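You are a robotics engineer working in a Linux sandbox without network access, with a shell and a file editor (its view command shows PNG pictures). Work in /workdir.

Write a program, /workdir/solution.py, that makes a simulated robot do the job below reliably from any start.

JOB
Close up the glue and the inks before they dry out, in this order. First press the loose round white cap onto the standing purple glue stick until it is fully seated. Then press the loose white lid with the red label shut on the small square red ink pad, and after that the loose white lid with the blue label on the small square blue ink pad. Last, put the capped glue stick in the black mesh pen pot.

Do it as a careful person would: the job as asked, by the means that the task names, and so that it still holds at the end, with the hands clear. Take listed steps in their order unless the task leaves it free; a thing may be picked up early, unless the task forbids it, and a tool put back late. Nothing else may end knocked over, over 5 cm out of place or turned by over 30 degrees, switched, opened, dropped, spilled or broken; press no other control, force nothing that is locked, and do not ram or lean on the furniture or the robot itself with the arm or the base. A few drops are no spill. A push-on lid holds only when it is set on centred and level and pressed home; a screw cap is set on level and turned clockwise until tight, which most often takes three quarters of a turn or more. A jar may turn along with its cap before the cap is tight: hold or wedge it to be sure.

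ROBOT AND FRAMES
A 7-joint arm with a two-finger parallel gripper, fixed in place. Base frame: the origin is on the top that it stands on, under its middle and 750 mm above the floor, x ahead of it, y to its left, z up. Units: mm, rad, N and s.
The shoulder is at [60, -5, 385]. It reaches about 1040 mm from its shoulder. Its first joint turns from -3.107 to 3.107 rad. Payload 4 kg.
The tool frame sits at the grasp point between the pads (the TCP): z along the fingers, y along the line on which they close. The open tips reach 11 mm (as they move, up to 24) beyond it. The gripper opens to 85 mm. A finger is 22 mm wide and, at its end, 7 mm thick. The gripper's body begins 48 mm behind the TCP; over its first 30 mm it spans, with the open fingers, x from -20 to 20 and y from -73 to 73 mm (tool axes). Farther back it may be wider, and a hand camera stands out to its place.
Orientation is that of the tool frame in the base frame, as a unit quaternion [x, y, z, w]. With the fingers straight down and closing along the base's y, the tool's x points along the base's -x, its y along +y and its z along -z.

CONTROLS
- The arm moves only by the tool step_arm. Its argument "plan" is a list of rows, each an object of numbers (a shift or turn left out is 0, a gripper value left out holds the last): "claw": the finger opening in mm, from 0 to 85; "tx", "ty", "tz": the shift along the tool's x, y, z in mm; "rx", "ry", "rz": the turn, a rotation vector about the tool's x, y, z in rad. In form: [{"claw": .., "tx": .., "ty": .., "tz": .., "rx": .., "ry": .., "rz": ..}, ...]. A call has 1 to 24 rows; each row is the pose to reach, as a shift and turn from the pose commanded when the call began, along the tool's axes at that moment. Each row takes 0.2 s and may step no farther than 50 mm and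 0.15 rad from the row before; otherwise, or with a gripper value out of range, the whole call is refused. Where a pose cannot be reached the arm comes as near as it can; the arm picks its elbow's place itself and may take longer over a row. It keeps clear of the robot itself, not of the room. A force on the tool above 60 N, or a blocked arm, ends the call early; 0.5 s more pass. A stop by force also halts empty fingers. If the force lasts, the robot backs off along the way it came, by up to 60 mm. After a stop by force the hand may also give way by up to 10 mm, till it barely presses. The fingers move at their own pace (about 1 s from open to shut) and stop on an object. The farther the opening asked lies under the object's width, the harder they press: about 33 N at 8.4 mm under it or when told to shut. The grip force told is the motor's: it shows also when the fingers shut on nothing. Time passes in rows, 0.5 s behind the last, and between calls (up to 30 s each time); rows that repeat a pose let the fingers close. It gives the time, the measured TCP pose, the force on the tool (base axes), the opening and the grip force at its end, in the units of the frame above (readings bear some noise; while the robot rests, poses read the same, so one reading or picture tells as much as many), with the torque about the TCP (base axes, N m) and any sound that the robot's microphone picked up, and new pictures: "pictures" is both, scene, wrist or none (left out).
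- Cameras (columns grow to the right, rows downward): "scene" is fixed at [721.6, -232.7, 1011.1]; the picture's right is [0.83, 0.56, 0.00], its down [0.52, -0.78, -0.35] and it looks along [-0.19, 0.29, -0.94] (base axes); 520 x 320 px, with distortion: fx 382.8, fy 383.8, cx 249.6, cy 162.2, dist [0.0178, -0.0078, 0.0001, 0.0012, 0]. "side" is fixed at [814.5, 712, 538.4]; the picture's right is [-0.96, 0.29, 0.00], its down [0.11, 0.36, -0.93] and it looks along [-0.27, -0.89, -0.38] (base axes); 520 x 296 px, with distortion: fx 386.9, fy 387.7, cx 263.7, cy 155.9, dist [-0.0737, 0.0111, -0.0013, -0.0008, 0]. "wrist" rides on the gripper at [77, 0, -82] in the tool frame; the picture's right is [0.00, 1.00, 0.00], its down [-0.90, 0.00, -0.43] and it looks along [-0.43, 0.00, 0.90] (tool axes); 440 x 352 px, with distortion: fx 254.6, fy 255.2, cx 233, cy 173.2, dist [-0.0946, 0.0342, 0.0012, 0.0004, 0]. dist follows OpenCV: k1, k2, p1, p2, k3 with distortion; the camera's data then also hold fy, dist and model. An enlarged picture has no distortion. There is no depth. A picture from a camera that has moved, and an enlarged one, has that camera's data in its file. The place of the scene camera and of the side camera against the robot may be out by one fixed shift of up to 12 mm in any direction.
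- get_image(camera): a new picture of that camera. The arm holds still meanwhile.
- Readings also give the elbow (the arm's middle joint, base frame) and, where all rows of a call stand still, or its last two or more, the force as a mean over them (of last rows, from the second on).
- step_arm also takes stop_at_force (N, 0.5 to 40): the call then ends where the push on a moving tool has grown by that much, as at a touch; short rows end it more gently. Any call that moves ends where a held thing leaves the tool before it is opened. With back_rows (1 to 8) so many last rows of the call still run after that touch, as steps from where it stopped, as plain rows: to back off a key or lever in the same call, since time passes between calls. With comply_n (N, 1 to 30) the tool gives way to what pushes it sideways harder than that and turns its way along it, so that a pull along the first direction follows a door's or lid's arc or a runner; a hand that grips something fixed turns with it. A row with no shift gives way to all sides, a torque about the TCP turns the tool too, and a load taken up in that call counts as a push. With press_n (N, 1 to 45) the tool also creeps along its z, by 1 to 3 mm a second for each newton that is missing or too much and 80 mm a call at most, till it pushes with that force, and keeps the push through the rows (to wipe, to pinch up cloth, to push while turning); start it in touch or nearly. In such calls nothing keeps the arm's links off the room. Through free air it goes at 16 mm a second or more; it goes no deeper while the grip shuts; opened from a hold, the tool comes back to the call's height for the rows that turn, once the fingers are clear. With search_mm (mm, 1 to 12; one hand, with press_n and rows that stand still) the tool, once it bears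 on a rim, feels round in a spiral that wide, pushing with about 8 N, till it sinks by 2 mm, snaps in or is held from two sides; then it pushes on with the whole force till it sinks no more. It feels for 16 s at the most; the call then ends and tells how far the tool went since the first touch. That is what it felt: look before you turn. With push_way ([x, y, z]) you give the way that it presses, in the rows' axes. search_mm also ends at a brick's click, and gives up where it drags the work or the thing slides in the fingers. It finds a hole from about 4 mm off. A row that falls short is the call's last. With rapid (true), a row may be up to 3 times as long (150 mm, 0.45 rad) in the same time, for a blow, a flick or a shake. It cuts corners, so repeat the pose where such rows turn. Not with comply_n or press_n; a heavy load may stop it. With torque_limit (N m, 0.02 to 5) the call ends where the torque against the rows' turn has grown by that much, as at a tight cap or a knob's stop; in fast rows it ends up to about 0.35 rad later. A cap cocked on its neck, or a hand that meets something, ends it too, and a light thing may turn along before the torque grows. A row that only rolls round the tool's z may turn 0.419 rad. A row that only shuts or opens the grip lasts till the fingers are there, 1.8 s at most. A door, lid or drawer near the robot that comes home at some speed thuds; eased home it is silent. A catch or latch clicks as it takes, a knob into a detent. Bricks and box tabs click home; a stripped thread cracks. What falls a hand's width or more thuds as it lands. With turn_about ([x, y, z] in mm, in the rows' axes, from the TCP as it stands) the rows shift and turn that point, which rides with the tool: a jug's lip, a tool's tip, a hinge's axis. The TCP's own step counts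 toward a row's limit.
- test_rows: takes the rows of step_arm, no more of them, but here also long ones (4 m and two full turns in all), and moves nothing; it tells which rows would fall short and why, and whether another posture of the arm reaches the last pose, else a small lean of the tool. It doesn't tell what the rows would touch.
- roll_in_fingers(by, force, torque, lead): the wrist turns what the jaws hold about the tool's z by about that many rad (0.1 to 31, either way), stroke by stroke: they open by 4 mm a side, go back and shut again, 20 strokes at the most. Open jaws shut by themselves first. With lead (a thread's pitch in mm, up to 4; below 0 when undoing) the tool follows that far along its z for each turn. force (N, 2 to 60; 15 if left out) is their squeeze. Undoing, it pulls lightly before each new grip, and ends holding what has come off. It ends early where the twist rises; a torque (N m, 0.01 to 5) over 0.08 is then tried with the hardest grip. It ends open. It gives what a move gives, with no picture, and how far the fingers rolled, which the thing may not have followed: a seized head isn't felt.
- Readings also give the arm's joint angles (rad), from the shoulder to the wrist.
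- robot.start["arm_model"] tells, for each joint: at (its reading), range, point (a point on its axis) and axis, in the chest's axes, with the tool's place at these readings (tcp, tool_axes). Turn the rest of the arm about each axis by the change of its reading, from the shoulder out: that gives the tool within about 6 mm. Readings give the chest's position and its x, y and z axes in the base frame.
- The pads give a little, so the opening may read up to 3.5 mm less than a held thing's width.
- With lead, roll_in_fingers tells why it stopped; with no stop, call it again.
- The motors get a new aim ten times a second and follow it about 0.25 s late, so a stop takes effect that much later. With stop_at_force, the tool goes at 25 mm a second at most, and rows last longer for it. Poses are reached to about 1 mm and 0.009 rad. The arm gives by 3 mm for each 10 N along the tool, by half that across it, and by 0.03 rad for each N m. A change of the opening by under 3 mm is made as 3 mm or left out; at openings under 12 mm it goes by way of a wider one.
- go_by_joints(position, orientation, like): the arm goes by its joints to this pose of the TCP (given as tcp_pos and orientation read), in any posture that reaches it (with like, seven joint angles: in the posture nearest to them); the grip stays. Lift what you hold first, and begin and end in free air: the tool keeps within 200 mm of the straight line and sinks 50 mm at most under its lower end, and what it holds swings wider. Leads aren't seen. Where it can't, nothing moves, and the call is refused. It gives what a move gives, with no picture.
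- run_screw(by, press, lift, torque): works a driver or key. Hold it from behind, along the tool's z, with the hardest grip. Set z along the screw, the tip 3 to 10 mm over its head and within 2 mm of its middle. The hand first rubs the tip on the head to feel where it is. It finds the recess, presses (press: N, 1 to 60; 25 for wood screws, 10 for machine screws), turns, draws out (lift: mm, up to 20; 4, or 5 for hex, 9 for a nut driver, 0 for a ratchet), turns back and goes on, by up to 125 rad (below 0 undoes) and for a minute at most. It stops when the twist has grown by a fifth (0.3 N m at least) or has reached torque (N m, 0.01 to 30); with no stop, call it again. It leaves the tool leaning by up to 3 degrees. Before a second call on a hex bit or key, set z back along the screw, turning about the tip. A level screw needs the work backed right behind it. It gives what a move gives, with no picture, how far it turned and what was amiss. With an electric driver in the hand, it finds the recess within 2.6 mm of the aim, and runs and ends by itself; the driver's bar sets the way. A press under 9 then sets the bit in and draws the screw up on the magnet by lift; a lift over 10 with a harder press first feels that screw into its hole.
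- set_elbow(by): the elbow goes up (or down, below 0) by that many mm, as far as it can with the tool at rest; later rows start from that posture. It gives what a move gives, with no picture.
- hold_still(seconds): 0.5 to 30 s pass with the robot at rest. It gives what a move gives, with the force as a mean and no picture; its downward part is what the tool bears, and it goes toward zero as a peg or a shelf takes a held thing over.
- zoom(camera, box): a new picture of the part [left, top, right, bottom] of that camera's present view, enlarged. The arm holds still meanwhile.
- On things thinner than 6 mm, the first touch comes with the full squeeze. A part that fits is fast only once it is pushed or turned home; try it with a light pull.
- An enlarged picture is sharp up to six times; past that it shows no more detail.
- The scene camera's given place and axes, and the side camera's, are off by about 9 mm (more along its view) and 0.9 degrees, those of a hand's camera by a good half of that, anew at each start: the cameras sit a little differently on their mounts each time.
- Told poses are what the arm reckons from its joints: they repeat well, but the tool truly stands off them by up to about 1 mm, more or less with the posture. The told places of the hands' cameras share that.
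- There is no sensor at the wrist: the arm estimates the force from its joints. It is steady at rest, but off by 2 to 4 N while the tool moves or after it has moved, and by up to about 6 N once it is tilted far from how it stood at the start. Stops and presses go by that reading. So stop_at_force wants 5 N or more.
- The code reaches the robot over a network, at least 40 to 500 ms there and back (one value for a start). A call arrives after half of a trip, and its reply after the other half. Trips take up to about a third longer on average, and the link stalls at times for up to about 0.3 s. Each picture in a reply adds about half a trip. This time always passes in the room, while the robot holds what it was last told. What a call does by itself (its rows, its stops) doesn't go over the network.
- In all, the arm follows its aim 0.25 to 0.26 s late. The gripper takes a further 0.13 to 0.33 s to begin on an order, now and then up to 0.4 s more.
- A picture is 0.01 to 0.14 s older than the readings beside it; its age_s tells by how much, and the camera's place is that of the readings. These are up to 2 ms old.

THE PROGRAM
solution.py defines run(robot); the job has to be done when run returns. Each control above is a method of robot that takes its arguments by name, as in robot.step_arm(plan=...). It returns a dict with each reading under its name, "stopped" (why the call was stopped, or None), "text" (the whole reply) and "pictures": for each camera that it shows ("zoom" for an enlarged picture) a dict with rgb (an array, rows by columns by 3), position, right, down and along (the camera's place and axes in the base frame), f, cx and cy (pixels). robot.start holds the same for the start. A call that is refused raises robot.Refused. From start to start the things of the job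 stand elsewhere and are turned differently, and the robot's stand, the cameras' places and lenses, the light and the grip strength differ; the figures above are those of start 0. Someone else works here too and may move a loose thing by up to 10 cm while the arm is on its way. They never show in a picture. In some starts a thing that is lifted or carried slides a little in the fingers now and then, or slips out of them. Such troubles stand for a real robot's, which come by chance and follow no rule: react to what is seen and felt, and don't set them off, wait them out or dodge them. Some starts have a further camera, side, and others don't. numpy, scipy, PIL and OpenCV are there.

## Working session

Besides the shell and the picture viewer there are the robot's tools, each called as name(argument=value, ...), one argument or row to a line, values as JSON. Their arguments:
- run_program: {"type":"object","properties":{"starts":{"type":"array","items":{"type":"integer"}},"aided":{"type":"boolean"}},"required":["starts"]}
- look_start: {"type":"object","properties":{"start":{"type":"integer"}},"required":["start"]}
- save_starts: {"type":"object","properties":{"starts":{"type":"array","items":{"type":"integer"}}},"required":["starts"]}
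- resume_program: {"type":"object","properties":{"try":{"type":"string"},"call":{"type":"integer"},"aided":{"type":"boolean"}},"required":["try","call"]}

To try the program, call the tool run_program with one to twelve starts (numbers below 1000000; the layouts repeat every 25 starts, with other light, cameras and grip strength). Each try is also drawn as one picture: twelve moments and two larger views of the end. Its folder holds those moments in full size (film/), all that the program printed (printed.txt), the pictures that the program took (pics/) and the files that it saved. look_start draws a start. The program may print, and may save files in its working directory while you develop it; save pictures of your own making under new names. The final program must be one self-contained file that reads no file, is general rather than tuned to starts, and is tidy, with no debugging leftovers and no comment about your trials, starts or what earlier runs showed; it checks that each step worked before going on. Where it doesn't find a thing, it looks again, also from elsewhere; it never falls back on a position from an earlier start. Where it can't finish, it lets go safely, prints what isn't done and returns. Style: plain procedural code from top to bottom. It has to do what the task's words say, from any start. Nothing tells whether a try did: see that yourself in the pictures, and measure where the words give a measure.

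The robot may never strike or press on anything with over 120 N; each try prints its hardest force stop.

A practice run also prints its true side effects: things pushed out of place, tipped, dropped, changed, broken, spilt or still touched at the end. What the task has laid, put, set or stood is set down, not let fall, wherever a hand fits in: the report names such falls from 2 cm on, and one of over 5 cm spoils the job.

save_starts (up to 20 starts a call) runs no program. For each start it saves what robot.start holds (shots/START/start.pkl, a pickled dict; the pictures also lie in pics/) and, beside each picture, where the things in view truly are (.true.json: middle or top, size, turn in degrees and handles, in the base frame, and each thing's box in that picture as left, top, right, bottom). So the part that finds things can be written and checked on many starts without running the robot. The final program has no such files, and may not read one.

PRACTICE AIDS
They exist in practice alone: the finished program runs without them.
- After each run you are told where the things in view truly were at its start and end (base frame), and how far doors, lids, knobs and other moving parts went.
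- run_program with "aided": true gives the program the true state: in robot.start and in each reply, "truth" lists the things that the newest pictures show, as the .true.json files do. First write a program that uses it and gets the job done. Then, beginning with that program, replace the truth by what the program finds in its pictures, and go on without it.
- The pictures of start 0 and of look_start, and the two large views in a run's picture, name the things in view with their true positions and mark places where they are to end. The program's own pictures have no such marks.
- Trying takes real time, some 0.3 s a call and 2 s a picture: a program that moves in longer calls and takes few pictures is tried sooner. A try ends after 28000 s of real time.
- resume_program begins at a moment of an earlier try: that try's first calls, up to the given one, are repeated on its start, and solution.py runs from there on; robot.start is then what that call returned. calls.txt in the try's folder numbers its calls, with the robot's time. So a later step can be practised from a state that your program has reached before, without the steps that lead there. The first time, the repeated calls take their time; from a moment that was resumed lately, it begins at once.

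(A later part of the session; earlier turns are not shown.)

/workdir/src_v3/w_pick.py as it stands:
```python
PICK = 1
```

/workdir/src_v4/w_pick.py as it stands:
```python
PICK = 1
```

```bash
cd /workdir && cat src/c_motion.py src/d_look.py
```

```text
# ---------------------------------------------------------------- the arm and the room

SHOULDER = np.array([60.0, 0.0, 385.0])
UPPER_ARM, FOREARM, WRIST_TO_TCP = 420.8, 314.3, 309.5
BASE_PLATE = np.array([[-125.0, -160.0, 0.0], [135.0, 215.0, 105.0]])
COLUMNS = [(60, 0, 70), (-60, 160, 45)]
FINGERS_DOWN = turn(x=np.pi)
TRAVEL_HEIGHT, CARRY_HEIGHT = 122, 30


def bearing(point):
    return np.arctan2(point[1] - SHOULDER[1], point[0] - SHOULDER[0])


def hand_axes(heading, lean):
    """Fingers down with the camera toward the heading, then the fingers swung that way by the lean."""
    return turn(z=heading) @ FINGERS_DOWN @ turn(y=lean)


def fingertip(width):
    """How far the tips reach beyond the TCP at this opening."""
    return np.sqrt(57.15 ** 2 - (width / 2 - 5.6) ** 2) - 32.85


def hand_balls(width):
    """Balls (x, y, z, radius) that cover the hand in the tool frame; the first twelve are the fingers."""
    y, tip = width / 2, fingertip(width)
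    finger = [(x, y + out, tip - back, radius) for x in (-5.5, 5.5)
              for out, back, radius in ((4, 5.5, 5.5), (7, 14, 6.5), (7, 27, 7))]
    links = [(0, y + 12, tip - 48, 18), (0, y + 25, tip - 48, 13), (0, y / 2 + 38, -55, 16), (0, 56, -80, 17),
             (0, 15, -66, 21), (62, 25, -178, 30), (84, 30, -96, 26)]
    body = [(0, 0, -110, 42), (0, 0, -150, 43), (0, 0, -195, 47), (0, 0, -250, 50), (0, 0, -310, 58), (84, 0, -96, 30)]
    mirror = [1, -1, 1, 1]
    return np.vstack([finger, np.multiply(finger, mirror), links, np.multiply(links, mirror), body])


def skin(name):
    """Points all over the sides and the top of a thing."""
    shape, top = THINGS[name].shape, THINGS[name].height
    points = [ring(*max(shape)[:2], z)[0][::1 if shape is POT else 3] for z in np.linspace(0, top, int(top / 12) + 2)]
    return np.vstack(points + ([] if shape is POT else [[top * UP]]))


def obstacles(job, *ignored):
    far_away = np.full((1, 3), 1e4)
    return np.vstack([far_away] + [carry_points(frame, skin(name))
                                   for name, frame in job.places.items() if name not in ignored])


def clearance(tool, width, points):
    """The hand's least gap to the points, the robot's base and the table, which only the fingers may skim."""
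    balls = hand_balls(width)
    centres, radii = carry_points(tool, balls[:, :3]), balls[:, 3]
    gaps = [cdist(centres, points).min(1), np.linalg.norm(centres - np.clip(centres, *BASE_PLATE), axis=1)]
    gaps += [np.linalg.norm(centres[:, :2] - (x, y), axis=1) - radius for x, y, radius in COLUMNS]
    heights = centres[:, 2] - radii
    return min((np.min(gaps, axis=0) - radii).min(), heights[12:].min() - 8) if heights.min() > -0.5 else 0


def rise_needed(job, tool, floor, points):
    """How far the hand and its load must rise to be above the floor height and above all that is near."""
    balls = hand_balls(min(job.width, 85))
    if job.held:
        load = carry_points(job.grip, skin(job.held))
        balls = np.vstack([balls, np.column_stack([load, np.full(len(load), THINGS[job.held].sag)])])
    centres, radii = carry_points(tool, balls[:, :3]), balls[:, 3]
    near = cdist(centres[:, :2], points[:, :2]) < radii[:, None] + 25
    near_plate = np.linalg.norm((centres - np.clip(centres, *BASE_PLATE))[:, :2], axis=1) < radii + 20
    tops = np.maximum((near * points[:, 2]).max(1), near_plate * BASE_PLATE[1, 2])
    return (np.maximum(tops + 11, floor) - centres[:, 2] + radii).max()


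def raised(job, tool):
    """The pose lifted until the hand and its load pass over everything on the table."""
    return shift(z=max(0.0, rise_needed(job, tool, TRAVEL_HEIGHT, obstacles(job)))) @ tool


def swing_and_twist(tool):
    """The hand's lean and its roll, counted from fingers down with the camera away from the robot."""
    relative = inverse(hand_axes(bearing(tool[:3, 3]), 0)) @ tool
    lean = np.arccos(np.clip(relative[2, 2], -1, 1))
    swing = unit(np.cross(UP, relative[:3, 2])) * lean
    rest = inverse(turn(*swing)) @ relative
    return swing, np.arctan2(rest[1, 0], rest[0, 0])


def posture(tool):
    """Joint angles for a tool pose, with the elbow up."""
    wrist = tool[:3, 3] - WRIST_TO_TCP * tool[:3, 2] - SHOULDER
    elbow = np.arccos(np.clip((wrist @ wrist - UPPER_ARM ** 2 - FOREARM ** 2) / (2 * UPPER_ARM * FOREARM), -1, 1))
    swing = np.arctan2(wrist[1], wrist[0])
    shoulder = (np.arctan2(np.hypot(*wrist[:2]), wrist[2])
                - np.arctan2(FOREARM * np.sin(elbow), UPPER_ARM + FOREARM * np.cos(elbow)))
    hand = inverse(turn(z=swing) @ turn(y=shoulder + elbow)) @ tool @ turn(z=np.pi)
    side = 1 if hand[0, 2] > 0 else -1
    return np.array([swing, shoulder, 0.0, elbow, -np.arctan2(side * hand[1, 2], side * hand[0, 2]),
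                     side * np.arccos(np.clip(hand[2, 2], -1, 1)), -np.arctan2(side * hand[2, 1], -side * hand[2, 0])])


def strain(tool, width, points):
    """How awkward a tool pose is; infinite where it is out of reach or would collide."""
    stretch = np.linalg.norm(tool[:3, 3] - WRIST_TO_TCP * tool[:3, 2] - SHOULDER)
    if not 252 < stretch < 730:
        return np.inf
    swing, twist = swing_and_twist(tool)
    joints = posture(tool)
    if abs(twist) > 2.9 or abs(joints[5]) > 1.95 or abs(joints[6]) > 2.95:
        return np.inf
    gap = clearance(tool, width, points)
    if gap < 2:
        return np.inf
    return (3 * np.linalg.norm(swing) + 0.4 * twist ** 2 + 4 * ramp(stretch, 700, 730) ** 2
            + 2 * ramp(stretch, 290, 252) + 8 * ramp(gap, 24, 2) ** 2)


def cheapest_first(options):
    return sorted((option for option in options if option[0] < np.inf), key=lambda option: option[0])


# ---------------------------------------------------------------- moving

def note(job, reply):
    """Keep the readings of a reply, and notice when the load has left the fingers."""
    job.tool = pose(reply["tcp_pos"], Rotation.from_quat(reply["orientation"]).as_matrix())
    job.width = reply["grip_width"]
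    job.force = np.array(reply["contact_force"], float)
    job.joints = reply["joint angles"]
    job.stopped = reply["stopped"]
    job.sounds += " ".join(row for row in reply["text"].splitlines() if row.startswith("heard"))
    if job.held and job.width < job.held_width - 5:
        print(f"The {job.held} has slipped out of the fingers.")
        frame = job.tool @ job.grip
        job.places[job.held] = shift(*middle(job.held, frame)[:2]) @ turn(z=yaw_of(frame))
        job.tumbled.add(job.held)
        job.held = None


def step(job, poses, claw=None, **options):
    """One call of rows through these poses, taken as steps from where the tool is."""
    plan = []
    for tool in poses:
        relative = inverse(job.tool) @ tool
        values = np.r_[relative[:3, 3], rotation_vector(relative)].tolist()
        row = dict(zip(("tx", "ty", "tz", "rx", "ry", "rz"), values))
        plan.append(row if claw is None else {**row, "claw": float(claw)})
    note(job, job.robot.step_arm(plan=plan, **options))


def set_fingers(job, width):
    note(job, job.robot.step_arm(plan=[{"claw": float(width)}]))


def route(start, goal, pace):
    """Poses in a line from start to goal, bent round the robot's column, with the wrist clear of its stops."""
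    ends = [np.hstack([tool[:3, 3], *swing_and_twist(tool)]) for tool in (start, goal)]
    way = np.linspace(*ends, 60)
    reach = np.linalg.norm(way[:, :2] - SHOULDER[:2], axis=1, keepdims=True)
    way[:, :2] = SHOULDER[:2] + (way[:, :2] - SHOULDER[:2]) * np.maximum(1, min(320, *reach[[0, -1], 0]) / reach)
    change = np.diff(way, axis=0)
    turning = np.linalg.norm(change[:, 3:6], axis=1) + np.abs(change[:, 6]) + np.abs(np.diff(bearing(way.T)))
    rows = np.r_[0, np.cumsum(np.maximum(np.linalg.norm(change[:, :3], axis=1) / pace, turning / 0.135) + 1e-6)]
    marks = np.linspace(0, rows[-1], int(np.ceil(rows[-1])) + 1)[1:]
    return [shift(*at[:3]) @ hand_axes(bearing(at), 0) @ turn(*at[3:6]) @ turn(z=at[6])
            for at in np.column_stack([np.interp(marks, rows, column) for column in way.T])]


def alike(a, b, slack=4):
    miss = inverse(a) @ b
    return np.linalg.norm(miss[:3, 3]) < slack and np.linalg.norm(rotation_vector(miss)) < 0.04


def move(job, goals, claw=None):
    """Through free air by way of the goals. Tells whether the last one was reached."""
    pace = 33 if job.held else 45
    for _ in range(8):
        poses, start, done = [], job.tool, 0
        for goal in goals:
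            poses, start = poses + route(start, goal, pace), goal
            done += len(poses) <= 24
        step(job, poses[:24], claw)
        if job.stopped or len(poses) <= 24:
            break
        goals = goals[done:]
    return not job.stopped and alike(job.tool, goals[-1])


def feel_way(job, offset, pace=4):
    """Slowly in a straight line, stopping at a touch. Tells whether the end was reached untouched."""
    goal = shift(*offset) @ job.tool
    count = int(np.clip(np.linalg.norm(offset) / pace, 2, 24))
    step(job, [shift(*t * offset) @ job.tool for t in np.linspace(0, 1, count + 1)[1:]], stop_at_force=7)
    return not job.stopped and alike(job.tool, goal)


def low_route(job, goal):
    """Poses that carry the load just above the table, round tall things or else over them."""
    points, direct = obstacles(job), route(job.tool, goal, 20)
    halfway = direct[len(direct) // 2]
    on_table = np.array(job.spots + [frame[:2, 3] for frame in job.places.values()]) - halfway[:2, 3]
    options = []
    for detour in [(0, 0)] + [110 * unit(way) for way in on_table if np.linalg.norm(way) > 110]:
        via = shift(*detour) @ halfway
        poses = [job.tool] + route(job.tool, via, 20) + route(via, goal, 20)
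        needed = np.array([tool[2, 3] + rise_needed(job, tool, CARRY_HEIGHT, points) for tool in poses])
        needed[[0, -1]] = np.maximum(needed[[0, -1]], [job.tool[2, 3], goal[2, 3]])
        steps = np.abs(np.subtract.outer(*[np.arange(len(poses))] * 2))
        heights = (needed - 25 * np.maximum(steps - 1, 0)).max(1)
        options.append((heights.sum(), [shift(z=z - tool[2, 3]) @ tool for z, tool in zip(heights, poses)]))
    return cheapest_first(options)[0][1]


def travel(job, goal, claw=None):
    """Up, across and down to a pose. Tells whether it was reached."""
    if job.held and (move(job, low_route(job, goal) + [goal]) or job.stopped):
        return not job.stopped
    start, above = raised(job, job.tool), raised(job, goal)
    if not alike(job.tool, start) and not move(job, [start]) and job.stopped:
        return False
    arrived = move(job, [above], claw)
    if job.stopped:
        return False
    if abs(job.joints[2]) > 0.4:
        note(job, job.robot.set_elbow(by=200))
    if (not arrived or np.abs(job.joints - posture(above)).max() > 1.9) and not go_by_joints(job, above):
        return False
    return alike(job.tool, goal) or move(job, [goal], claw)


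def go_by_joints(job, goal):
    """To a high pose in the arm's plain posture. Tells whether it was reached."""
    move(job, [shift(z=50) @ raised(job, job.tool)])
    high = shift(z=50) @ goal
    try:
        note(job, job.robot.go_by_joints(position=high[:3, 3].tolist(), like=posture(high).tolist(),
                                         orientation=Rotation.from_matrix(high[:3, :3]).as_quat().tolist()))
    except job.robot.Refused:
        pass
    return move(job, [goal])


# ---------------------------------------------------------------- looking

LOOKOUTS = [shift(*SHOULDER[:2]) @ turn(z=way) @ shift(460, 0, 320) @ hand_axes(0, 0.6)
            for way in (-0.8, 0.8, 0, -1.5, 1.4)]
MOUNT_LEEWAY = np.diag(np.array([2, 2, 2, 0.008, 0.008, 0.008]) ** 2)
# Compared with a cap in the grip, the stick's neck looks this much too far toward the hand camera's side.
NECK_BIAS = 0.55


def snap(job, camera, box=None):
    """A new view from a camera, enlarged if a box is given, without what the hand hides."""
    if box is None:
        picture = job.robot.get_image(camera=camera)["pictures"][camera]
    else:
        picture = job.robot.zoom(camera=camera, box=[int(value) for value in box])["pictures"]["zoom"]
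    if camera != "wrist":
        return make_view(picture, camera_pose(picture))
    tool = camera_pose(picture) @ inverse(job.told_mount)
    view = make_view(picture, tool @ job.mount)
    view.tool = tool
    y, tip = job.width / 2, fingertip(job.width)
    for side in (-1, 1):
        for x, ys, zs in ((11.3, (y - 0.4, y + 7), (tip + 0.3, tip - 38)), (8, (y, y + 15), (tip - 5, tip - 38)),
                          (19, (y + 2, y + 36), (tip - 33, tip - 62))):
            hide(view, carry_points(tool, [(a, side * b, c) for a in (-x, x) for b in ys for c in zs]))
    hide(view, carry_points(tool, [(a, b, c) for a in (-21, 21) for b in (-45, 45) for c in (-47, -62)]))
    return view


def hide_load(job, view):
    if job.held and hasattr(view, "tool"):
        hide(view, carry_points(view.tool @ job.grip, 1.06 * rings(THINGS[job.held].shape) - 0.5 * UP))
    return view


def hide_others(job, view, name):
    """Leave out of a hand camera's view the things whose places are known, but for one."""
    view = SimpleNamespace(**{**vars(view), "free": view.free.copy()})
    for other, frame in job.places.items():
        if hasattr(view, "tool") and other != name and other not in job.tumbled:
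            hide(view, bulk(other, frame))
    return view


def zoom_on(job, camera, points, margin):
    """An enlarged view that holds the points with a margin in mm round them."""
    whole = job.lenses[camera]
    if camera == "wrist":
        whole.camera = job.tool @ job.mount
    size = np.array(whole.free.shape[::-1])
    pixels = project(whole, points)
    low, high = np.clip(pixels.min(0), 0, size), np.clip(pixels.max(0), 0, size)
    share = (high - low + 2 * margin * pixels_per_mm(whole, np.mean(points, axis=0))) / size
    half = size * np.clip(share.max(), 1 / 6, 0.98) / 2
    centre = np.clip((low + high) / 2, half, size - half)
    return snap(job, camera, np.r_[centre - half, centre + half])


def finger_edges(width):
    y, tip = width / 2 - 0.07, fingertip(width)
    root = tip - 37.35
    edges = []
    for s in (-1, 1):
        edges += [line((10.95, s * (y + 1.57), root + 2), (10.95, s * (y + 1.57), tip - 7), 14),
                  line((10.95, s * (y + 6.58), root + 2), (10.95, s * (y + 6.58), tip - 7), 14),
                  line((10.95, s * (y + 2.3), root), (10.95, s * (y + 5.9), root), 8),
                  line((9.7, s * (y + 0.8), tip - 1.57), (9.7, s * (y + 5.8), tip - 1.57), 8),
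                  line((-10.97, s * y, root + 2), (-10.97, s * y, tip - 8), 14),
                  line((-5, s * y, tip), (5, s * y, tip), 8)]
    return [np.vstack(parts) for parts in zip(*edges)]


def finger_view(job, sides, margin):
    """An enlarged view of one finger or both, in the tool frame."""
    edges = finger_edges(job.width)
    view = zoom_on(job, "wrist", carry_points(job.tool, edges[0][np.isin(np.sign(edges[0][:, 1]), sides)]), margin)
    view.camera, view.edges = job.mount, edges
    view.free[:] = 1
    return view


def shifted_fingers(error, view):
    return carry_points(error, view.edges[0]), view.edges[1] @ error[:3, :3].T


def calibrate(job):
    """Find how the hand camera really sits, from the edges of the fingers. Tells whether they fit."""
    job.mount, tcp = job.told_mount, np.zeros(3)
    set_fingers(job, 30)
    note(job, job.robot.hold_still(seconds=0.5))
    both = finger_view(job, (-1, 1), 10)
    fits = []
    for depth in range(-21, 22, 3):
        error = shift(*depth * job.mount[:3, 2])
        error = shift(*best_shift(both, shifted_fingers(error, both), tcp, job.mount[:3, :2].T, 12)[0]) @ error
        fits.append(refine([both], shifted_fingers, error, tcp, MOUNT_LEEWAY))
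    job.mount = both.camera = inverse(best_first(fits)[0][0]) @ job.mount
    set_fingers(job, 85)
    note(job, job.robot.hold_still(seconds=0.5))
    views = [both, finger_view(job, (-1,), 4), finger_view(job, (1,), 4)]
    error = np.eye(4)
    for _ in range(3):
        error, support = refine(views, shifted_fingers, error, tcp, MOUNT_LEEWAY)
    job.mount = inverse(error) @ job.mount
    return support


def over_base(job, name, frame, distance):
    return name in HOME and HOME[name].base in job.places and apart(frame, job.places[HOME[name].base]) < distance


def perches(job, name, guess):
    """Level poses in which a thing that got loose near the guess would be on top of one of its neighbours."""
    if name not in job.tumbled or name not in job.places or apart(guess, job.places[name]) > 30:
        return []
    frame = job.places[name]
    return [shift(*frame[:2, 3], bulk(other, place)[:, 2].max() - 8) @ turn(z=yaw_of(frame))
            for other, place in job.places.items()
            if other != name and apart(frame, place) < (THINGS[name].width + THINGS[other].width) / 2 + 10]


def inspect(job, name, guess, camera):
    """Fit a thing that rests near the guess in an enlarged picture. Gives its pose and score."""
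    tumbled, centre, perched = name in job.tumbled, middle(name, guess), perches(job, name, guess)
    points = np.vstack([bulk(name, frame) for frame in [guess] + perched])
    view = hide_load(job, zoom_on(job, camera, points, 20 if tumbled else 12))
    yaws = (0,) if THINGS[name].round and is_upright(guess) else (0, -0.14, 0.14)
    fits = [fit(name, [nudged(guess, np.r_[0, 0, 0, 0, 0, yaw], centre) for yaw in yaws], view, 8)]
    if name in job.places:
        fits.append(fit(name, [job.places[name]], view, 8, by_colour=0.3))
    if tumbled or best_first(fits)[0][1] < 1.2 * THINGS[name].good:
        fits += recognise(name, hide_others(job, view, name), centre, 40, tumbled)
    if best_first(fits)[0][1] < 1.35 * THINGS[name].good:
        fits += [fit_askew(name, frame, view) for frame in perched]
    return best_first(fits)[0]


def same_pose(name, a, b):
    """Whether the outlines of a thing in two poses lie within a few mm of each other."""
    return cdist(bulk(name, a), bulk(name, b)).min(1).max() < 6


def measure(job, name, *guesses):
    """The exact pose of a thing that is at one of the guesses, or None if it is at none."""
    frame, score = best_first(inspect(job, name, guess, "wrist") for guess in guesses)[0]
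    if score > 0.4 * THINGS[name].good and not any(same_pose(name, frame, guess) for guess in guesses):
        frame, score = inspect(job, name, frame, "wrist")
    return frame if score > THINGS[name].good else None


def measure_grip(job):
    """Find how the load sits in the fingers. Tells whether it is seen there."""
    sag = THINGS[job.held].sag
    view = zoom_on(job, "wrist", bulk(job.held, job.tool @ job.grip), 6 + sag / 2)
    axes = view.tool[:3, :3]
    pinch = carry_points(view.tool, [0, 0, fingertip(job.width) - 8])
    spread = np.kron(np.eye(2), axes) @ np.diag([2, 0.3, 2, 0.004, 0.02, 0.008])
    fits = []
    for pitches in ([0, -4, 4, -9, 9, -15, 15], [-21, 21, -28, 28, -36, 36, -45, 45]):
        for slide in (0, sag):
            guesses = [nudged(view.tool @ job.grip, np.r_[-slide * UP, axes[:, 1] * pitch], pinch)
                       for pitch in np.radians(pitches)]
            fits.append(fit(job.held, guesses, view, 10, spread @ spread.T, axes.T[::2], by_colour=0))
        frame, support = best_first(fits)[0]
        if support > 0.65:
            break
    if support > 0.5:
        job.grip = inverse(view.tool) @ frame
    return support > 0.5


def sight_neck(job, frame):
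    """The stick's pose, shifted to be truest where the cap goes on, since the camera errs least near the fingers."""
    view = hide_load(job, zoom_on(job, "wrist", bulk("stick", frame), 12))
    leaning, _ = fit("stick", [frame], view, 1, ASKEW, by_colour=0)
    bias = NECK_BIAS * unit(job.tool[:3, 0] * [1, 1, 0])
    miss = carry_points(leaning, 100 * UP) - carry_points(frame, 100 * UP) - bias
    return shift(*np.clip(miss[:2], -1.5, 1.5)) @ frame


def viewpoint(job, point):
    """A high tool pose from which the hand camera sees the point at a slant, or None."""
    sight, points = job.mount @ turn(x=0.3 if job.held else 0.15), obstacles(job)
    options = []
    for heading in bearing(point) + np.radians([0, -40, 40, -80, 80]):
        for lean in np.radians(np.arange(-30, 70, 5)):
            axes = hand_axes(heading, lean)
            camera = axes @ sight
            tool = raised(job, shift(*(point - 290 * camera[:3, 2] - camera[:3, 3])) @ axes)
            options.append((strain(tool, 85, points) + 4 * ramp(np.hypot(*camera[:2, 2]), 0.33, 0.1), tool))
    options = cheapest_first(options)
    return options[0][1] if options else None


def visit(job, name, guess):
    """Look for a thing round the guess with the hand camera, and note where the tall things near it are."""
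    tool = viewpoint(job, middle(name, guess))
    if tool is None or not travel(job, tool, None if job.held else 85):
        return False
    view = hide_load(job, snap(job, "wrist"))
    for other in ("stick", "capped stick", "pot"):
        if other in job.places and other != name:
            for frame, score in recognise(other, view, job.places[other][:2, 3], 120)[:1]:
                if score > 1.1 * THINGS[other].good and apart(frame, job.places[other]) > 8:
                    job.places[other] = frame
    tumbled = name in job.tumbled
    found = recognise(name, hide_others(job, view, name), guess[:2, 3], 260 if tumbled else 160, tumbled)
    likely = [frame for frame, score in found[:5] if score > max(0.6 * THINGS[name].good, found[0][1] - 0.2)]
    frame = measure(job, name, *distinct(likely + [guess]))
    if frame is not None:
        job.places[name] = frame
    return frame is not None


def distinct(frames):
    return [frame for k, frame in enumerate(frames) if all(apart(frame, other) > 20 for other in frames[:k])]


def sightings(job, names, camera):
    """For each name, the poses at which a camera's enlarged pictures show the thing, best first."""
    size = np.tile(job.lenses[camera].free.shape[::-1], 2)
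    views = [hide_load(job, snap(job, camera, size * [x, y, x + 0.56, y + 0.56])) for x in (0, 0.44) for y in (0, 0.44)]
    seen = {}
    for name in names:
        least, tumbled = 0.75 * THINGS[name].good, name in job.tumbled
        found = best_first(entry for view in views for entry in recognise(name, view, SHOULDER, 1080, tumbled))
        guesses = distinct([frame for frame, score in found if score > least])[:4]
        checked = best_first(inspect(job, name, guess, camera) for guess in guesses)
        seen[name] = [frame for frame, score in checked if score > least]
    return seen


def search(job, names):
    """Look for things with every camera and with the arm in several places. Tells whether all were found."""
    missing = list(names)
    for lookout in [None] + LOOKOUTS:
        for camera in job.lenses:
            if lookout is not None:
                travel(job, lookout, None if job.held else 85)
            for name, frames in sightings(job, missing, camera).items():
                if any(visit(job, name, frame) for frame in frames):
                    missing.remove(name)
            if not missing:
                return True
    return False


def locate(job, name):
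    """Find a thing's exact pose: where it was last seen, then anywhere, then also fallen over."""
    if name in job.places and visit(job, name, job.places[name]):
        return True
    if name not in job.tumbled and len(THINGS[name].looks) > 1:
        job.tumbled.add(name)
        return locate(job, name)
    return search(job, [name])
```

```bash
cd /workdir && cat src/e_task.py
```

```text
# ---------------------------------------------------------------- planning grasps

LEANS = np.radians(np.arange(-25, 66, 5))
# The hand's lean as it takes a fallen thing, and by how much that changes before it sets it down.
QUARTER_TURNS = np.radians([(-25, 90), (-35, 90), (-45, 90), (45, -90), (55, -90), (65, -90)])
PLAIN_LIFTS = np.radians([(0, 0), (20, 0), (40, 0)])
# Where the leaning hand does not fit into a far pot, it lets go this much nearer and higher.
POT_RELEASES = [(0, 0), (0, 8), (0, 16), (14, 28)]


def pad_points(width):
    """Points over a finger's pad, in the tool frame and midway between the fingers."""
    x, z = np.meshgrid(np.linspace(-11, 11, 23), np.linspace(0, 37, 38))
    on_pad = np.hypot(np.maximum(np.abs(x) - 7.5, 0), np.maximum(3.5 - z, 0)) <= 3.5
    return np.column_stack([x[on_pad], 0 * x[on_pad], fingertip(width) - z[on_pad]])


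def grasp_pose(place, heading, lean, width, foot, top):
    """The tool pose whose pads reach down to the foot height and are centred on a place below the top."""
    axes = hand_axes(heading, lean)
    points = carry_points(axes, pad_points(width))
    height = foot - points[:, 2].min()
    centre = points[points[:, 2] + height < top].mean(0)
    return shift(place[0] - centre[0], place[1] - centre[1], height) @ axes


def grasp_cost(job, tool, width, points):
    cost = strain(tool, width + 14, points)
    if cost < np.inf:
        back = tool @ shift(z=-45)
        high = shift(z=max(0, 150 - back[2, 3])) @ back
        cost += 0.3 * strain(back, width + 14, points) + 0.1 * strain(high, width, points)
    return cost + 4 * sum(alike(tool, failed, 8) for failed in job.failed)


def upright_grasps(job, name):
    """Ways to hold an upright thing above its foot, as (cost, tool pose, opening), best first."""
    frame, kind = job.places[name], THINGS[name]
    points = obstacles(job, name, HOME[name].base if over_base(job, name, frame, 15) and frame[2, 3] > 8 else None)
    foot, top = kind.hold - 7.5, kind.height - 1
    headings = bearing(frame[:3, 3]) - yaw_of(frame) + np.arange(-9, 10) * np.pi / 12
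    if kind.shape is LID:
        foot, top = 2, 10.5
        ways = [(k * np.pi / 2, (along, 0), 50, abs(along) / 4) for k in range(4) for along in (0, -10, 10)]
        ways += [((k + 0.5) * np.pi / 2, (0, 0), 64, 5) for k in range(4)]
    elif kind.shape is POT:
        ways = [(heading, (0, wall), 5, 0) for heading in headings for wall in (-39, 39)]
    else:
        ways = [(heading, (0, 0), 25, 0) for heading in headings]
    options = []
    for heading, place, width, extra in ways:
        for lean in LEANS[LEANS < 0.7] if kind.shape is POT else LEANS:
            tool = frame @ turn(z=heading) @ grasp_pose(place, 0, lean, width, foot, top)
            options.append((extra + grasp_cost(job, tool, width, points), tool, width))
    return cheapest_first(options)


def seats(job, name):
    """The poses in which a thing may be let go on its base, as (cost, pose)."""
    base = job.places[HOME[name].base]
    yaws = np.arange(24) * np.pi / 12 if THINGS[name].round else yaw_of(base) + np.arange(4) * np.pi / 2
    inward = -turn(z=bearing(base[:3, 3]))[:3, 0]
    return [(high / 2, shift(*base[:3, 3] + near * inward + (HOME[name].seat + high) * UP) @ turn(z=yaw))
            for near, high in (POT_RELEASES if HOME[name].base == "pot" else [(0, 0)]) for yaw in yaws]


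def hover(name):
    """How far above its seat a thing passes safely over its base."""
    return THINGS[HOME[name].base].height - HOME[name].seat + THINGS[name].sag + 12


def seat_options(job, name, grip, width):
    """The seats that can be reached with this grip, as (cost, seat), best first."""
    base = HOME[name].base
    points = obstacles(job, name, None if base == "pot" else base)
    options = []
    for cost, seat in seats(job, name):
        tool = seat @ inverse(grip)
        cost += strain(tool, width + 10, points)
        if cost < np.inf:
            options.append((cost + 0.3 * strain(shift(z=hover(name)) @ tool, width, points), seat))
    return cheapest_first(options)


def plan_grasp(job, name):
    """The grasp that suits both the place of a thing and its base, as (tool pose, opening), or None."""
    best, plan = np.inf, None
    for cost, tool, width in upright_grasps(job, name):
        if cost < best:
            for seat_cost, _ in seat_options(job, name, inverse(tool) @ job.places[name], width)[:1]:
                if cost + seat_cost < best:
                    best, plan = cost + seat_cost, (tool, width)
    return plan


def fallen_grasps(job, name, frame, ways):
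    """Ways to hold a fallen thing and lift it or turn it toward upright, as (cost, tool pose, new attitude)."""
    kind, points = THINGS[name], obstacles(job, name)
    if abs(frame[2, 2]) < 0.7:
        headings = np.arctan2(frame[1, 2], frame[0, 2]) + np.radians([0, 180])
    else:
        headings = yaw_of(frame) + np.radians(np.arange(0, 360, 30 if kind.round else 90))
    options = []
    for heading in headings:
        for lean, swing in ways:
            axes = hand_axes(heading, lean)
            quarter = hand_axes(heading, lean + swing) @ inverse(axes)
            landed = resting(name, quarter @ frame)
            if swing and landed[2, 2] < frame[2, 2] + 0.5:
                continue
            tool = shift(*carry_points(frame, kind.hold * UP)) @ axes @ shift(z=8 - fingertip(kind.width))
            for rest, upward in ((frame, UP), (landed, quarter[2, :3])):
                lowest = carry_points(rest @ inverse(frame) @ tool, pad_points(kind.width))[:, 2].min()
                tool = shift(*max(0, 2.5 - lowest) * upward) @ tool
            options.append((grasp_cost(job, tool, kind.width, points), tool, landed))
    return cheapest_first(options)


def free_spots(job, name):
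    """Places on the table where things have stood, or between those, with room for this one."""
    points = obstacles(job, name)
    known = job.spots + [middle(other, frame)[:2] for other, frame in job.places.items() if other != "pot"]
    spots = [(a + b) / 2 for k, a in enumerate(known) for b in known[k:]]
    return [spot for spot in spots if cdist([spot], points[:, :2]).min() > THINGS[name].width / 2 + 25]


def landings(job, name, attitude, grip, near):
    """Poses in which to set a thing down in this attitude, as (cost, pose), best first."""
    points, rest = obstacles(job, name), resting(name, attitude)
    options = []
    for spot in free_spots(job, name):
        for yaw in np.radians(np.arange(0, 360, 30)):
            frame = shift(*spot) @ turn(z=yaw) @ rest
            if cdist(carry_points(frame, skin(name))[:, :2], points[:, :2]).min() > 15:
                cost = grasp_cost(job, frame @ inverse(grip), THINGS[name].width, points)
                options.append((cost + np.linalg.norm(spot - near) / 200, frame))
    return cheapest_first(options)


# ---------------------------------------------------------------- taking and setting down

TRIES = 12


def back_off(job, distance=45, claw=None):
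    move(job, [job.tool @ shift(z=-distance)], claw)


def take(job, name, tool, width):
    """Pick a thing up with this grasp. Tells whether it is in the hand."""
    planned = job.places[name]
    frame = measure(job, name, planned) if travel(job, tool @ shift(z=-45), width + 14) else None
    if frame is None or not same_pose(name, frame, planned):
        job.failed.append(tool)
        return False
    job.places[name], sideways = frame, (inverse(tool) @ planned)[1, 3]
    tool = shift(*middle(name, frame) - middle(name, planned)) @ tool
    reached = move(job, [tool @ shift(z=-36)]) and feel_way(job, tool[:3, 3] - job.tool[:3, 3])
    if reached:
        set_fingers(job, max(width - 9, 0))
    if not reached or abs(job.width - width) > 4:
        job.failed.append(tool)
        set_fingers(job, width + 14)
        back_off(job)
        return False
    if bulk(name, frame)[:, 2].min() < 5 and name != "pot":
        job.spots.append(middle(name, frame)[:2])
    job.grip = inverse(job.tool) @ job.places.pop(name)
    job.grip[1, 3] = sideways
    job.held, job.held_width = name, job.width
    return True


def lower(job, distance, pace=4):
    """Down until the load bears on something, and take the push off it again."""
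    aim = job.tool[2, 3] - distance
    feel_way(job, -distance * UP, pace)
    if not job.stopped and job.tool[2, 3] > aim + 2:
        step(job, [shift(z=job.tool[2, 3] - aim - 2) @ job.tool])


def let_go(job):
    if job.held:
        job.places[job.held] = job.tool @ job.grip
        job.held = None
        set_fingers(job, job.held_width + 10)
        back_off(job)


def put_down(job, frame):
    """Set the load on the table in this pose, or, failing that, straight down."""
    name = job.held
    if frame is not None and travel(job, shift(z=12 + THINGS[name].sag) @ frame @ inverse(job.grip)):
        if job.held and measure_grip(job):
            move(job, [shift(z=8) @ frame @ inverse(job.grip)])
    if job.held:
        lower(job, bulk(name, job.tool @ job.grip)[:, 2].min() + 6)
        let_go(job)
    job.tumbled.add(name)


def set_aside(job):
    """Put the load down on a free part of the table, upright if the grip allows it."""
    if job.held:
        frame = job.tool @ job.grip
        options = (landings(job, job.held, UPRIGHT, job.grip, job.spots[-1])
                   or landings(job, job.held, frame, job.grip, job.spots[-1]))
        put_down(job, options[0][1] if options else None)


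def turn_over(job, name):
    """Give a fallen thing a quarter turn toward upright, or lay it where it can be turned. Tells whether it tried."""
    frame = job.places[name]
    spot = middle(name, frame)[:2]
    for ways in (QUARTER_TURNS, PLAIN_LIFTS):
        options = [(cost + landing_cost, tool, landing)
                   for cost, tool, landed in fallen_grasps(job, name, frame, ways)[:6]
                   for landing_cost, landing in landings(job, name, landed, inverse(tool) @ frame, spot)]
        options = [(cost + (0 if is_upright(landing) else next_cost), tool, landing)
                   for cost, tool, landing in cheapest_first(options)[:150]
                   for next_cost, *_ in fallen_grasps(job, name, landing, QUARTER_TURNS)[:1] or [(np.inf,)]]
        for _, tool, landing in cheapest_first(options)[:1]:
            if take(job, name, tool, THINGS[name].width):
                put_down(job, landing)
            return True
    return False


def relocate(job, name, spots):
    """Carry an upright thing, without turning it, to the first of these spots in reach. Tells whether there is one."""
    frame, points, grasps = job.places[name], obstacles(job, name), upright_grasps(job, name)
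    for spot in spots if grasps else []:
        landing = shift(*spot) @ turn(z=yaw_of(frame))
        options = [(cost + grasp_cost(job, landing @ inverse(frame) @ tool, width, points), tool, width)
                   for cost, tool, width in grasps]
        for _, tool, width in cheapest_first(options)[:1]:
            if take(job, name, tool, width):
                put_down(job, landing)
            return True
    return False


def make_room(job, name):
    """Move a thing to where one grasp serves to take it home, or else move a tall thing out of the way."""
    ends = np.array([job.places[name][:2, 3], job.places[HOME[name].base][:2, 3]])

    def serves(spot):
        places = {**job.places, name: shift(*spot) @ turn(z=yaw_of(job.places[name]))}
        return plan_grasp(SimpleNamespace(places=places, failed=[]), name) is not None

    spots = sorted(free_spots(job, name), key=lambda spot: np.linalg.norm(spot - ends.mean(0)))
    if relocate(job, name, filter(serves, spots[:6])):
        return
    tall = [other for other in ("capped stick", "pot") if other in job.places and other not in (name, HOME[name].base)]
    for other in sorted(tall, key=lambda other: cdist([job.places[other][:2, 3]], ends).min()):
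        if locate(job, other) and is_upright(job.places[other]):
            place = job.places[other]
            options = [(np.linalg.norm(spot - place[:2, 3]) - 10 * min(cdist([spot], ends).min(), 220), spot)
                       for spot in free_spots(job, other)]
            if relocate(job, other, [spot for _, spot in cheapest_first(options)]):
                job.borrowed.setdefault(other, place)
                return


def put_pot_back(job):
    """Return the pot to its place if it was moved out of the way. Tells whether it stands there."""
    for _ in range(TRIES):
        if "pot" not in job.borrowed:
            return True
        if not locate(job, "pot"):
            break
        if apart(job.places["pot"], job.borrowed["pot"]) < 15:
            del job.borrowed["pot"]
        elif not relocate(job, "pot", [job.borrowed["pot"][:2, 3]]):
            break
    return False


def line_up(job, goal, slack):
    """Bring the tool right onto the goal; the joints stick on small steps, so come down on it afresh."""
    for attempt in range(7):
        miss = goal[:3, 3] - job.tool[:3, 3]
        if job.stopped or np.hypot(*miss[:2]) < slack * (1 + 0.1 * attempt):
            return
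        aim = shift(*miss * (1 if attempt == 0 else 0.7)) @ job.tool
        above = shift(z=7) @ aim
        run_up = shift(*2 * unit(np.r_[-miss[:2], 0])) @ above
        step(job, [shift(z=6) @ job.tool, run_up, above, shift(z=3.5) @ aim, aim, aim])


def aim_at_base(job):
    """Carry the load to just over its base and measure both. Gives the tool pose that seats it, or None."""
    name, base = job.held, HOME[job.held].base
    options = seat_options(job, name, job.grip, job.width)
    if not options:
        return None
    seat = options[0][1]
    tool = seat @ inverse(job.grip)
    backward = -unit(tool[:3, 0] * [1, 1, 0]) * (THINGS[base].width * (0.6 + 0.65 * np.hypot(*tool[:2, 2])) + 8)
    if not (travel(job, shift(*backward + hover(name) * UP) @ tool) and job.held):
        return None
    frame = measure(job, base, job.places[base])
    if frame is None or not is_upright(frame):
        return None
    job.places[base] = sight_neck(job, frame) if base == "stick" else frame
    likeness = [(np.linalg.norm((other - seat) * [99, 99, 99, 1]), other) for _, other in seats(job, name)]
    seat = cheapest_first(likeness)[0][1]
    for _ in range(3):
        tool = seat @ inverse(job.grip)
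        move(job, [shift(z=hover(name)) @ tool, shift(z=hover(name) - 7) @ tool])
        if not (job.held and measure_grip(job)):
            return None
        if alike(tool, seat @ inverse(job.grip)):
            return seat @ inverse(job.grip)
        if strain(seat @ inverse(job.grip), job.width, obstacles(job, base)) == np.inf:
            return None
    return None


def set_on_base(job):
    """Lower the load onto its base, centred and level, and let go. Tells whether it sits there."""
    name, home = job.held, HOME[job.held]
    entry, lost = home.entry - home.seat, 0
    for attempt in range(10):
        goal = aim_at_base(job)
        if goal is None:
            lost += 1
            if lost < 3 and job.held and locate(job, home.base) and job.held and is_upright(job.places[home.base]):
                continue
            break
        if attempt > 1:
            goal = shift(*0.7 * turn(z=2.4 * attempt)[:3, 0]) @ goal
        job.sounds = ""
        move(job, [shift(z=hover(name) - 7) @ goal, shift(z=entry + 3.5) @ goal, shift(z=entry) @ goal])
        line_up(job, shift(z=entry) @ goal, home.slack)
        if job.held:
            short = (goal @ job.grip)[2, 3] - job.places[home.base][2, 3] - home.seat
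            lower(job, entry + max(5 - short, 0), 1.5)
        if not job.held:
            break
        if -4 < job.tool[2, 3] - goal[2, 3] < (4 if home.base == "pot" else 2.6):
            let_go(job)
            return True
        move(job, [shift(z=goal[2, 3] + hover(name) - job.tool[2, 3]) @ job.tool])
        if not job.held:
            break
    set_aside(job)
    return False


def carry_home(job, name):
    plan = plan_grasp(job, name)
    if plan is None:
        make_room(job, name)
    return plan is not None and take(job, name, *plan) and set_on_base(job)


# ---------------------------------------------------------------- the job

def snapped(job):
    return job.sounds.rfind("snap") > job.sounds.rfind("pop")


def push_down(job):
    """From just above a thing, press on it ever harder without dragging it, past its snap and firmly; then ease off."""
    rest = job.force[2]
    feel_way(job, -15 * UP)
    touch, depth, home = job.tool, np.zeros(3), False
    while not home and depth[2] > -24 and job.force[2] - rest < 45 and touch[2, 3] - job.tool[2, 3] < 6:
        home = snapped(job) and job.force[2] - rest > 17
        push = np.r_[0.8 * (touch[:2, 3] - job.tool[:2, 3]), -3]
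        step(job, [shift(*push) @ job.tool])
        depth += push
        if job.stopped:
            depth[:], home = 0, True
    # Far out the arm is soft and counts as blocked if it leans in longer, so more force comes in short strokes.
    for force in (36, 50):
        if not home and not snapped(job) and 8 < job.force[2] - rest < force - 5:
            extra = depth * (force / max(job.force[2] - rest, 15) - 1)
            step(job, [shift(*extra * t) @ job.tool for t in (0.5, 1, 1, 0.5, 0)])
            if job.stopped:
                depth[:], home = 0, True
    ways_back = [-depth * t for t in (0.25, 0.5, 0.75, 1)] + [z * UP - depth for z in (4, 8, 16)]
    step(job, [shift(*way) @ job.tool for way in ways_back])


def press_home(job, name):
    """Press on the middle of a cap or lid with the shut fingers. Tells whether it snapped home."""
    frame = measure(job, name, job.places[name])
    if frame is None or not over_base(job, name, frame, 6):
        return False
    job.places[name] = frame
    top = carry_points(frame, THINGS[name].height * UP)
    points = obstacles(job, name, HOME[name].base)
    tools = [grasp_pose(top, bearing(top) + heading, lean, 0, top[2], top[2] + 0.6)
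             for heading in np.radians(np.arange(-90, 91, 15)) for lean in LEANS]
    options = cheapest_first((strain(tool, 0, points) + 0.3 * strain(shift(z=30) @ tool, 0, points), tool)
                             for tool in tools)
    if not options or not travel(job, shift(z=10) @ options[0][1], 0):
        return False
    line_up(job, shift(z=10) @ options[0][1], 1.0)
    push_down(job)
    back_off(job, 45, 60)
    frame = measure(job, name, frame)
    if frame is None or not over_base(job, name, frame, 12):
        return False
    job.places[name] = frame
    return snapped(job)


def stand_up(job, name):
    """Find a thing, and stand it up if it has fallen over. Tells whether it stands."""
    for _ in range(TRIES):
        if not locate(job, name):
            return False
        if is_upright(job.places[name]):
            return True
        if not turn_over(job, name):
            return False
    return False


def close(job, name):
    """Set a cap or lid on its base and press it home. Tells whether it holds."""
    home, pressed = HOME[name], False
    job.sounds = ""
    for _ in range(TRIES):
        covered = name in job.tumbled and over_base(job, name, job.places[name], 35)
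        if not ((covered or stand_up(job, home.base)) and stand_up(job, name)):
            return False
        frame = job.places[name]
        in_place = over_base(job, name, frame, 3) and abs(frame[2, 3] - home.seat) < 4 and frame[2, 2] > 0.995
        pressed = (in_place and not pressed) or carry_home(job, name)
        if pressed:
            if press_home(job, name):
                return True
            job.tumbled.add(name)
    return False


def stick_in_pot(job):
    """Look whether the stick's purple hides part of the pot's floor."""
    if not locate(job, "pot"):
        return False
    pot = job.places["pot"]
    view = zoom_on(job, "wrist", bulk("pot", pot), 5)
    floor = rings(round_levels(*[(radius, 4.3) for radius in range(4, 38, 4)]))
    floor = floor[unhidden("pot", floor, carry_points(inverse(pot), view.camera[:3, 3]))]
    return len(floor) > 0 and sample(view.colours["purple"], project(view, carry_points(pot, floor))).mean() > 0.04


def stow_stick(job):
    """Stand the capped stick in the pot. Tells whether it is there."""
    for _ in range(TRIES):
        if not (locate(job, "pot") and stand_up(job, "capped stick")):
            return False
        carry_home(job, "capped stick")
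        if stick_in_pot(job):
            return True
    return False


def get_ready(job):
    """Turn the camera outward, calibrate it, and find where the things are."""
    step(job, [job.tool @ turn(z=job.joints[6] * t) for t in np.linspace(0, 1, 11)[1:]])
    mounts = [(None, calibrate(job), job.mount)]
    for lookout in LOOKOUTS[:3]:
        if mounts[-1][1] < 0.88 and travel(job, lookout):
            mounts.append((None, calibrate(job), job.mount))
    job.mount = best_first(mounts)[0][2]
    search(job, ["pot", "stick", "blue pad", "blue lid", "red pad", "red lid", "cap"])


def do_job(job, to_do):
    """Work through the steps in their order, and strike each one off when it has worked."""
    get_ready(job)
    for name in ("cap", "red lid", "blue lid"):
        shut = close(job, name)
        if not put_pot_back(job):
            print("The pot is not back in its place.")
        if not shut:
            return
        to_do.pop(0)
        if name == "cap":
            job.places["capped stick"] = shift(*job.places.pop("cap")[:2, 3])
            del job.places["stick"]
    if stow_stick(job):
        to_do.pop(0)


def run(robot):
    pictures = robot.start["pictures"]
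    job = SimpleNamespace(robot=robot, places={}, spots=[], borrowed={}, failed=[], tumbled=set(), held=None, sounds="")
    note(job, robot.start)
    job.lenses = {camera: make_view(pictures[camera], camera_pose(pictures[camera]))
                  for camera in ("scene", "side", "wrist") if camera in pictures}
    job.mount = job.told_mount = inverse(job.tool) @ camera_pose(pictures["wrist"])
    to_do = ["cap the glue stick", "shut the red ink pad", "shut the blue ink pad", "put the glue stick in the pot"]
    try:
        do_job(job, to_do)
    except robot.Refused as refusal:
        print(f"The robot refused a call: {refusal}")
    set_aside(job)
    move(job, [raised(job, job.tool)])
    print("Not done: " + "; ".join(to_do) + "." if to_do else "The job is done.")
```

```bash
cd /workdir && cat tr.sh src/y_trouble.py src/w_pick.py src/z_debug.py rep.py && ls runs | tail -12 && ls runs/034_start86
```

```text
# compact trace: sh tr.sh RUN FROMPATTERN
sed -n "/$2/,\$p" runs/$1/out.txt | grep -E "DROP|turn_over|take|put_down|grip|REFUSED|go_by|-> (visit False|search|set_on|press|close|stow|stick_in|aim_at_base None)|search|left the tool|blocked|limit" | cut -c1-140

# ---- development: drop things on purpose
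PLANS = [
    {"cap": [("perch", 3, 3)], "red lid": [("perch", 22, 3)], "blue lid": [("perch", -36, 10)], "capped stick": [("drop", 20, -15, 115)]},
    {"red lid": [("drop", -25, 85, 75)], "capped stick": [("drop", 0, 35, 115)], "stick": [("stale",)], "blue lid": [("perch", 9, 3)], "pot": [("stale",)]},
]
TROUBLE = {}
_carry_home, _aim_at_base, _do_job = carry_home, aim_at_base, do_job
def do_job(job, to_do):
    k = int(np.asarray(job.robot.start["pictures"]["scene"]["rgb"]).sum()) % len(PLANS) if PICK is None else PICK
    TROUBLE.update(PLANS[k]); say("PLAN", k)
    _do_job(job, to_do)
def lose(job):
    say("DROP", job.held, fr(job.tool), lean_of(job.tool))
    held, frame = job.held, job.tool @ job.grip
    set_fingers(job, job.held_width + 25)
    job.places[held] = shift(*middle(held, frame)[:2]) @ turn(z=yaw_of(frame)); job.tumbled.add(held); job.held = None
    note(job, job.robot.hold_still(seconds=0.5))
def aim_at_base(job):
    name = job.held; base = HOME[name].base
    if TROUBLE.get(base):
        TROUBLE[base].pop(0)
        way = unit(np.r_[job.spots[-1] - job.places[base][:2, 3], 0])
        job.places[base] = shift(*80 * way) @ job.places[base] @ turn(z=0.4); say("DROP stale", base)
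    goal = _aim_at_base(job)
    if goal is not None and TROUBLE.get(name) and TROUBLE[name][0][0] == "perch":
        _, off, up = TROUBLE[name].pop(0)
        move(job, [shift(*off * unit(goal[:3, 0] * [1, 1, 0])) @ shift(z=THINGS[base].height - HOME[name].seat + up) @ goal])
        if job.held: lose(job)
        return None
    return goal
def carry_home(job, name):
    if not TROUBLE.get(name) or TROUBLE[name][0][0] != "drop":
        return _carry_home(job, name)
    _, lean0, lean1, z = TROUBLE[name][0]
    def off(o):
        s, w = swing_and_twist(o[1]); return abs(np.degrees(s[1]) - lean0) / 10 + abs(s[0]) * 5 + abs(w) + (o[2] > 60) * 9
    _, tool, width = min(upright_grasps(job, name), key=off)
    if not take(job, name, tool, width):
        return False
    TROUBLE[name].pop(0)
    move(job, [shift(z=190 - job.tool[2, 3]) @ job.tool])
    if not job.held: return False
    pts = obstacles(job)
    opts = [(strain(t, 85, pts) + strain(shift(z=190 - z) @ t, 85, pts) + 9 * ramp(cdist([sp], pts[:, :2]).min(), 90, 40), t) for sp in free_spots(job, name) for h in (-0.6, 0, 0.6)
            for t in [shift(*sp, z) @ hand_axes(bearing(sp) + h, np.radians(lean1))]]
    turned = cheapest_first(opts)[0][1]
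    if travel(job, shift(z=190 - z) @ turned): move(job, [turned])
    if job.held: lose(job)
    return False
PICK = None


# ---- development recorder
import pickle, time as _time
np.set_printoptions(suppress=True, linewidth=200, precision=2)
LOG, OUT, DEPTH, LEVEL, JOINTS = [], [], [0], [0], []
def say(*a): OUT.append("  " * LEVEL[0] + " ".join(str(x) for x in a))
def fr(f): return "None" if f is None else f"{f[:3, 3].round(1)} up{f[2, 2]:.2f} yaw{np.degrees(yaw_of(f)):.0f}"
def lean_of(t):
    s, w = swing_and_twist(t); return f"swing{np.degrees(s[:2]).round()} twist{np.degrees(w):.0f}"
_make_view, _fit, _run, _recognise, _step, _note = make_view, fit, run, recognise, step, note

def make_view(picture, camera):
    view = _make_view(picture, camera)
    view.picture = picture
    return view

def _pack(view):
    if not hasattr(view, "packed") or view.packed_free is not view.free:
        view.packed_free = view.free
        p = dict(view.picture); p["rgb"] = cv2.imencode(".png", np.asarray(p["rgb"], np.uint8))[1]
        view.packed = dict(picture=p, camera=view.camera.copy(), free=np.packbits(view.free > 0.5), shape=view.free.shape, tool=getattr(view, "tool", None))
    return view.packed

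def fit(name, guesses, view, *a, **k):
    r = _fit(name, guesses, view, *a, **k)
    if not DEPTH[0]:
        LOG.append(dict(kind="fit", name=name, guesses=guesses, view=_pack(view), args=a, kw=k, result=r))
        say(f"#{len(LOG) - 1} fit {name} {'W' if hasattr(view, 'tool') else 'F'} {r[1]:.2f} c{colour_match(name, r[0], view):.2f} {fr(r[0])}")
    return r

def recognise(name, view, *a, **k):
    DEPTH[0] += 1
    r = _recognise(name, view, *a, **k)
    DEPTH[0] -= 1
    LOG.append(dict(kind="rec", name=name, view=_pack(view), args=a, kw=k, result=r))
    if a[1] < 1000 and a[1] != 120: say(f"#{len(LOG) - 1} rec {name}", *[f"| {s:.2f} {fr(f)}" for f, s in r[:2]])
    return r

def step(job, poses, claw=None, **options):
    _step(job, poses, claw, **options)
    JOINTS.append(f"{len(OUT)} {job.tool[:3, 3]} {lean_of(job.tool)} {np.array(job.joints)} | {posture(job.tool)} {job.held or ''}")
    if options or job.stopped or job.force[2] > 8:
        say("step", {k: v for k, v in options.items() if k != "push_way"}, job.tool[:3, 3], "F", job.force, job.sounds, (job.stopped or "")[:100])

def _wrap(fname, before=None, after=None):
    f = globals()[fname]
    def g(job, *a, **k):
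        say(fname, before(job, *a) if before else " ".join(x for x in a if isinstance(x, str)))
        LEVEL[0] += 1
        try: r = f(job, *a, **k)
        finally: LEVEL[0] -= 1
        if after: say(" ->", fname, after(job, r, *a))
        return r
    globals()[fname] = g

for _n in ("visit", "search", "stick_in_pot", "close", "stow_stick", "press_home", "turn_over", "set_on_base"):
    _wrap(_n, after=lambda job, r, *a: r)
_wrap("set_aside"); _wrap("let_go"); _wrap("go_by_joints", lambda job, g: f"{job.joints} {fr(job.tool)} {fr(g)}", lambda job, r, *a: r)
_wrap("calibrate", after=lambda job, r: f"{r:.2f} {job.mount[:3, 3]}")
_wrap("take", lambda job, n, t, w: f"{n} {fr(t)} {lean_of(t)} w{w}", lambda job, r, *a: f"{r} {job.width}")
_wrap("put_down", lambda job, f: fr(f) + (" " + lean_of(f @ inverse(job.grip)) if f is not None else ""))
_wrap("line_up", lambda job, g, s: (job.tool[:3, 3] - g[:3, 3]), lambda job, r, g, s: job.tool[:3, 3] - g[:3, 3])
_wrap("aim_at_base", after=lambda job, r: fr(r) + (" " + lean_of(r) if r is not None else ""))
_mg = measure_grip
def measure_grip(job):
    g = job.grip; r = _mg(job); c = job.grip @ inverse(g)
    say("grip", r, job.grip[:3, 3] - g[:3, 3], np.degrees(rotation_vector(c)).round(1), job.width)
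    return r

def run(robot):
    gbj = robot.go_by_joints
    def spy(**k):
        try: return gbj(**k)
        except robot.Refused as e:
            say("REFUSED", e); raise
    robot.go_by_joints = spy
    try:
        _run(robot)
    finally:
        pickle.dump(LOG, open("log.pkl", "wb"))
        open("joints.txt", "w").write("\n".join(JOINTS) + "\n")
        open("out.txt", "w").write("\n".join(OUT) + "\n")
"""offline replay helpers"""
import pickle, sys, cv2, numpy as np
from mont import mont
exec("".join(open(f"src/{f}.py").read() for f in ["a_head", "b_vision", "c_motion", "d_look"]))
np.set_printoptions(suppress=True, linewidth=200, precision=2)
def load(run): return pickle.load(open(f"runs/{run}/log.pkl", "rb"))
def unpack(v):
    p = dict(v["picture"]); p["rgb"] = cv2.imdecode(p["rgb"], 1)
    view = make_view(p, v["camera"]); view.raw = p["rgb"]
    view.free = np.unpackbits(v["free"])[:v["shape"][0] * v["shape"][1]].reshape(v["shape"]).astype(np.float32)
    if v["tool"] is not None: view.tool = v["tool"]
    return view
def draw(view, items, text="", scale=1, gamma=1.0):
    im = (255 * (view.raw[..., ::-1] / 255.) ** gamma).astype(np.uint8).copy()
    edge = cv2.morphologyEx((view.free > .5).astype(np.uint8), cv2.MORPH_GRADIENT, np.ones((2, 2))) > 0
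    im[edge] = (255, 128, 0)
    if scale != 1: im = cv2.resize(im, None, fx=scale, fy=scale, interpolation=cv2.INTER_CUBIC)
    for k, (name, frame) in enumerate(items):
        for x, y in (project(view, outline(name, frame, view)[0]) + .5) * scale - .5:
            cv2.circle(im, (int(round(x * 16)), int(round(y * 16))), 14, [(0, 255, 0), (0, 0, 255), (0, 255, 255)][k % 3], -1, cv2.LINE_AA, 4)
    cv2.putText(im, text, (4, 16), 0, .55, (0, 0, 0), 3); cv2.putText(im, text, (4, 16), 0, .55, (0, 255, 255), 1)
    return im
def show(entries, cols=3, scale=1, gamma=1.0, out="m.png"):
    ims = []
    for tag, e in entries:
        v = unpack(e["view"]); rs = [e["result"]] if e["kind"] == "fit" else e["result"][:3]
        ims.append(draw(v, [(e["name"], r[0]) for r in rs], f"{tag} {e['name']} " + " ".join(f"{r[1]:.2f}" for r in rs), gamma=gamma))
    mont(ims, out, cols, scale)
if __name__ == "__main__":
    es = []
    for a in sys.argv[3:]:
        run, ks = a.split(":"); L = load(run)
        es += [(f"{run[4:]}#{k}", L[int(k)]) for k in ks.split(",")]
    show(es, int(sys.argv[1]), float(sys.argv[2]))
031_start88
032_start58
032_start62
032_start75
032_start76
032_start79
033_start39
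033_start52
033_start61
034_start81
034_start86
034_start87
calls.txt
film
film.png
joints.txt
log.pkl
out.txt
pics
printed.txt
solution.py
```

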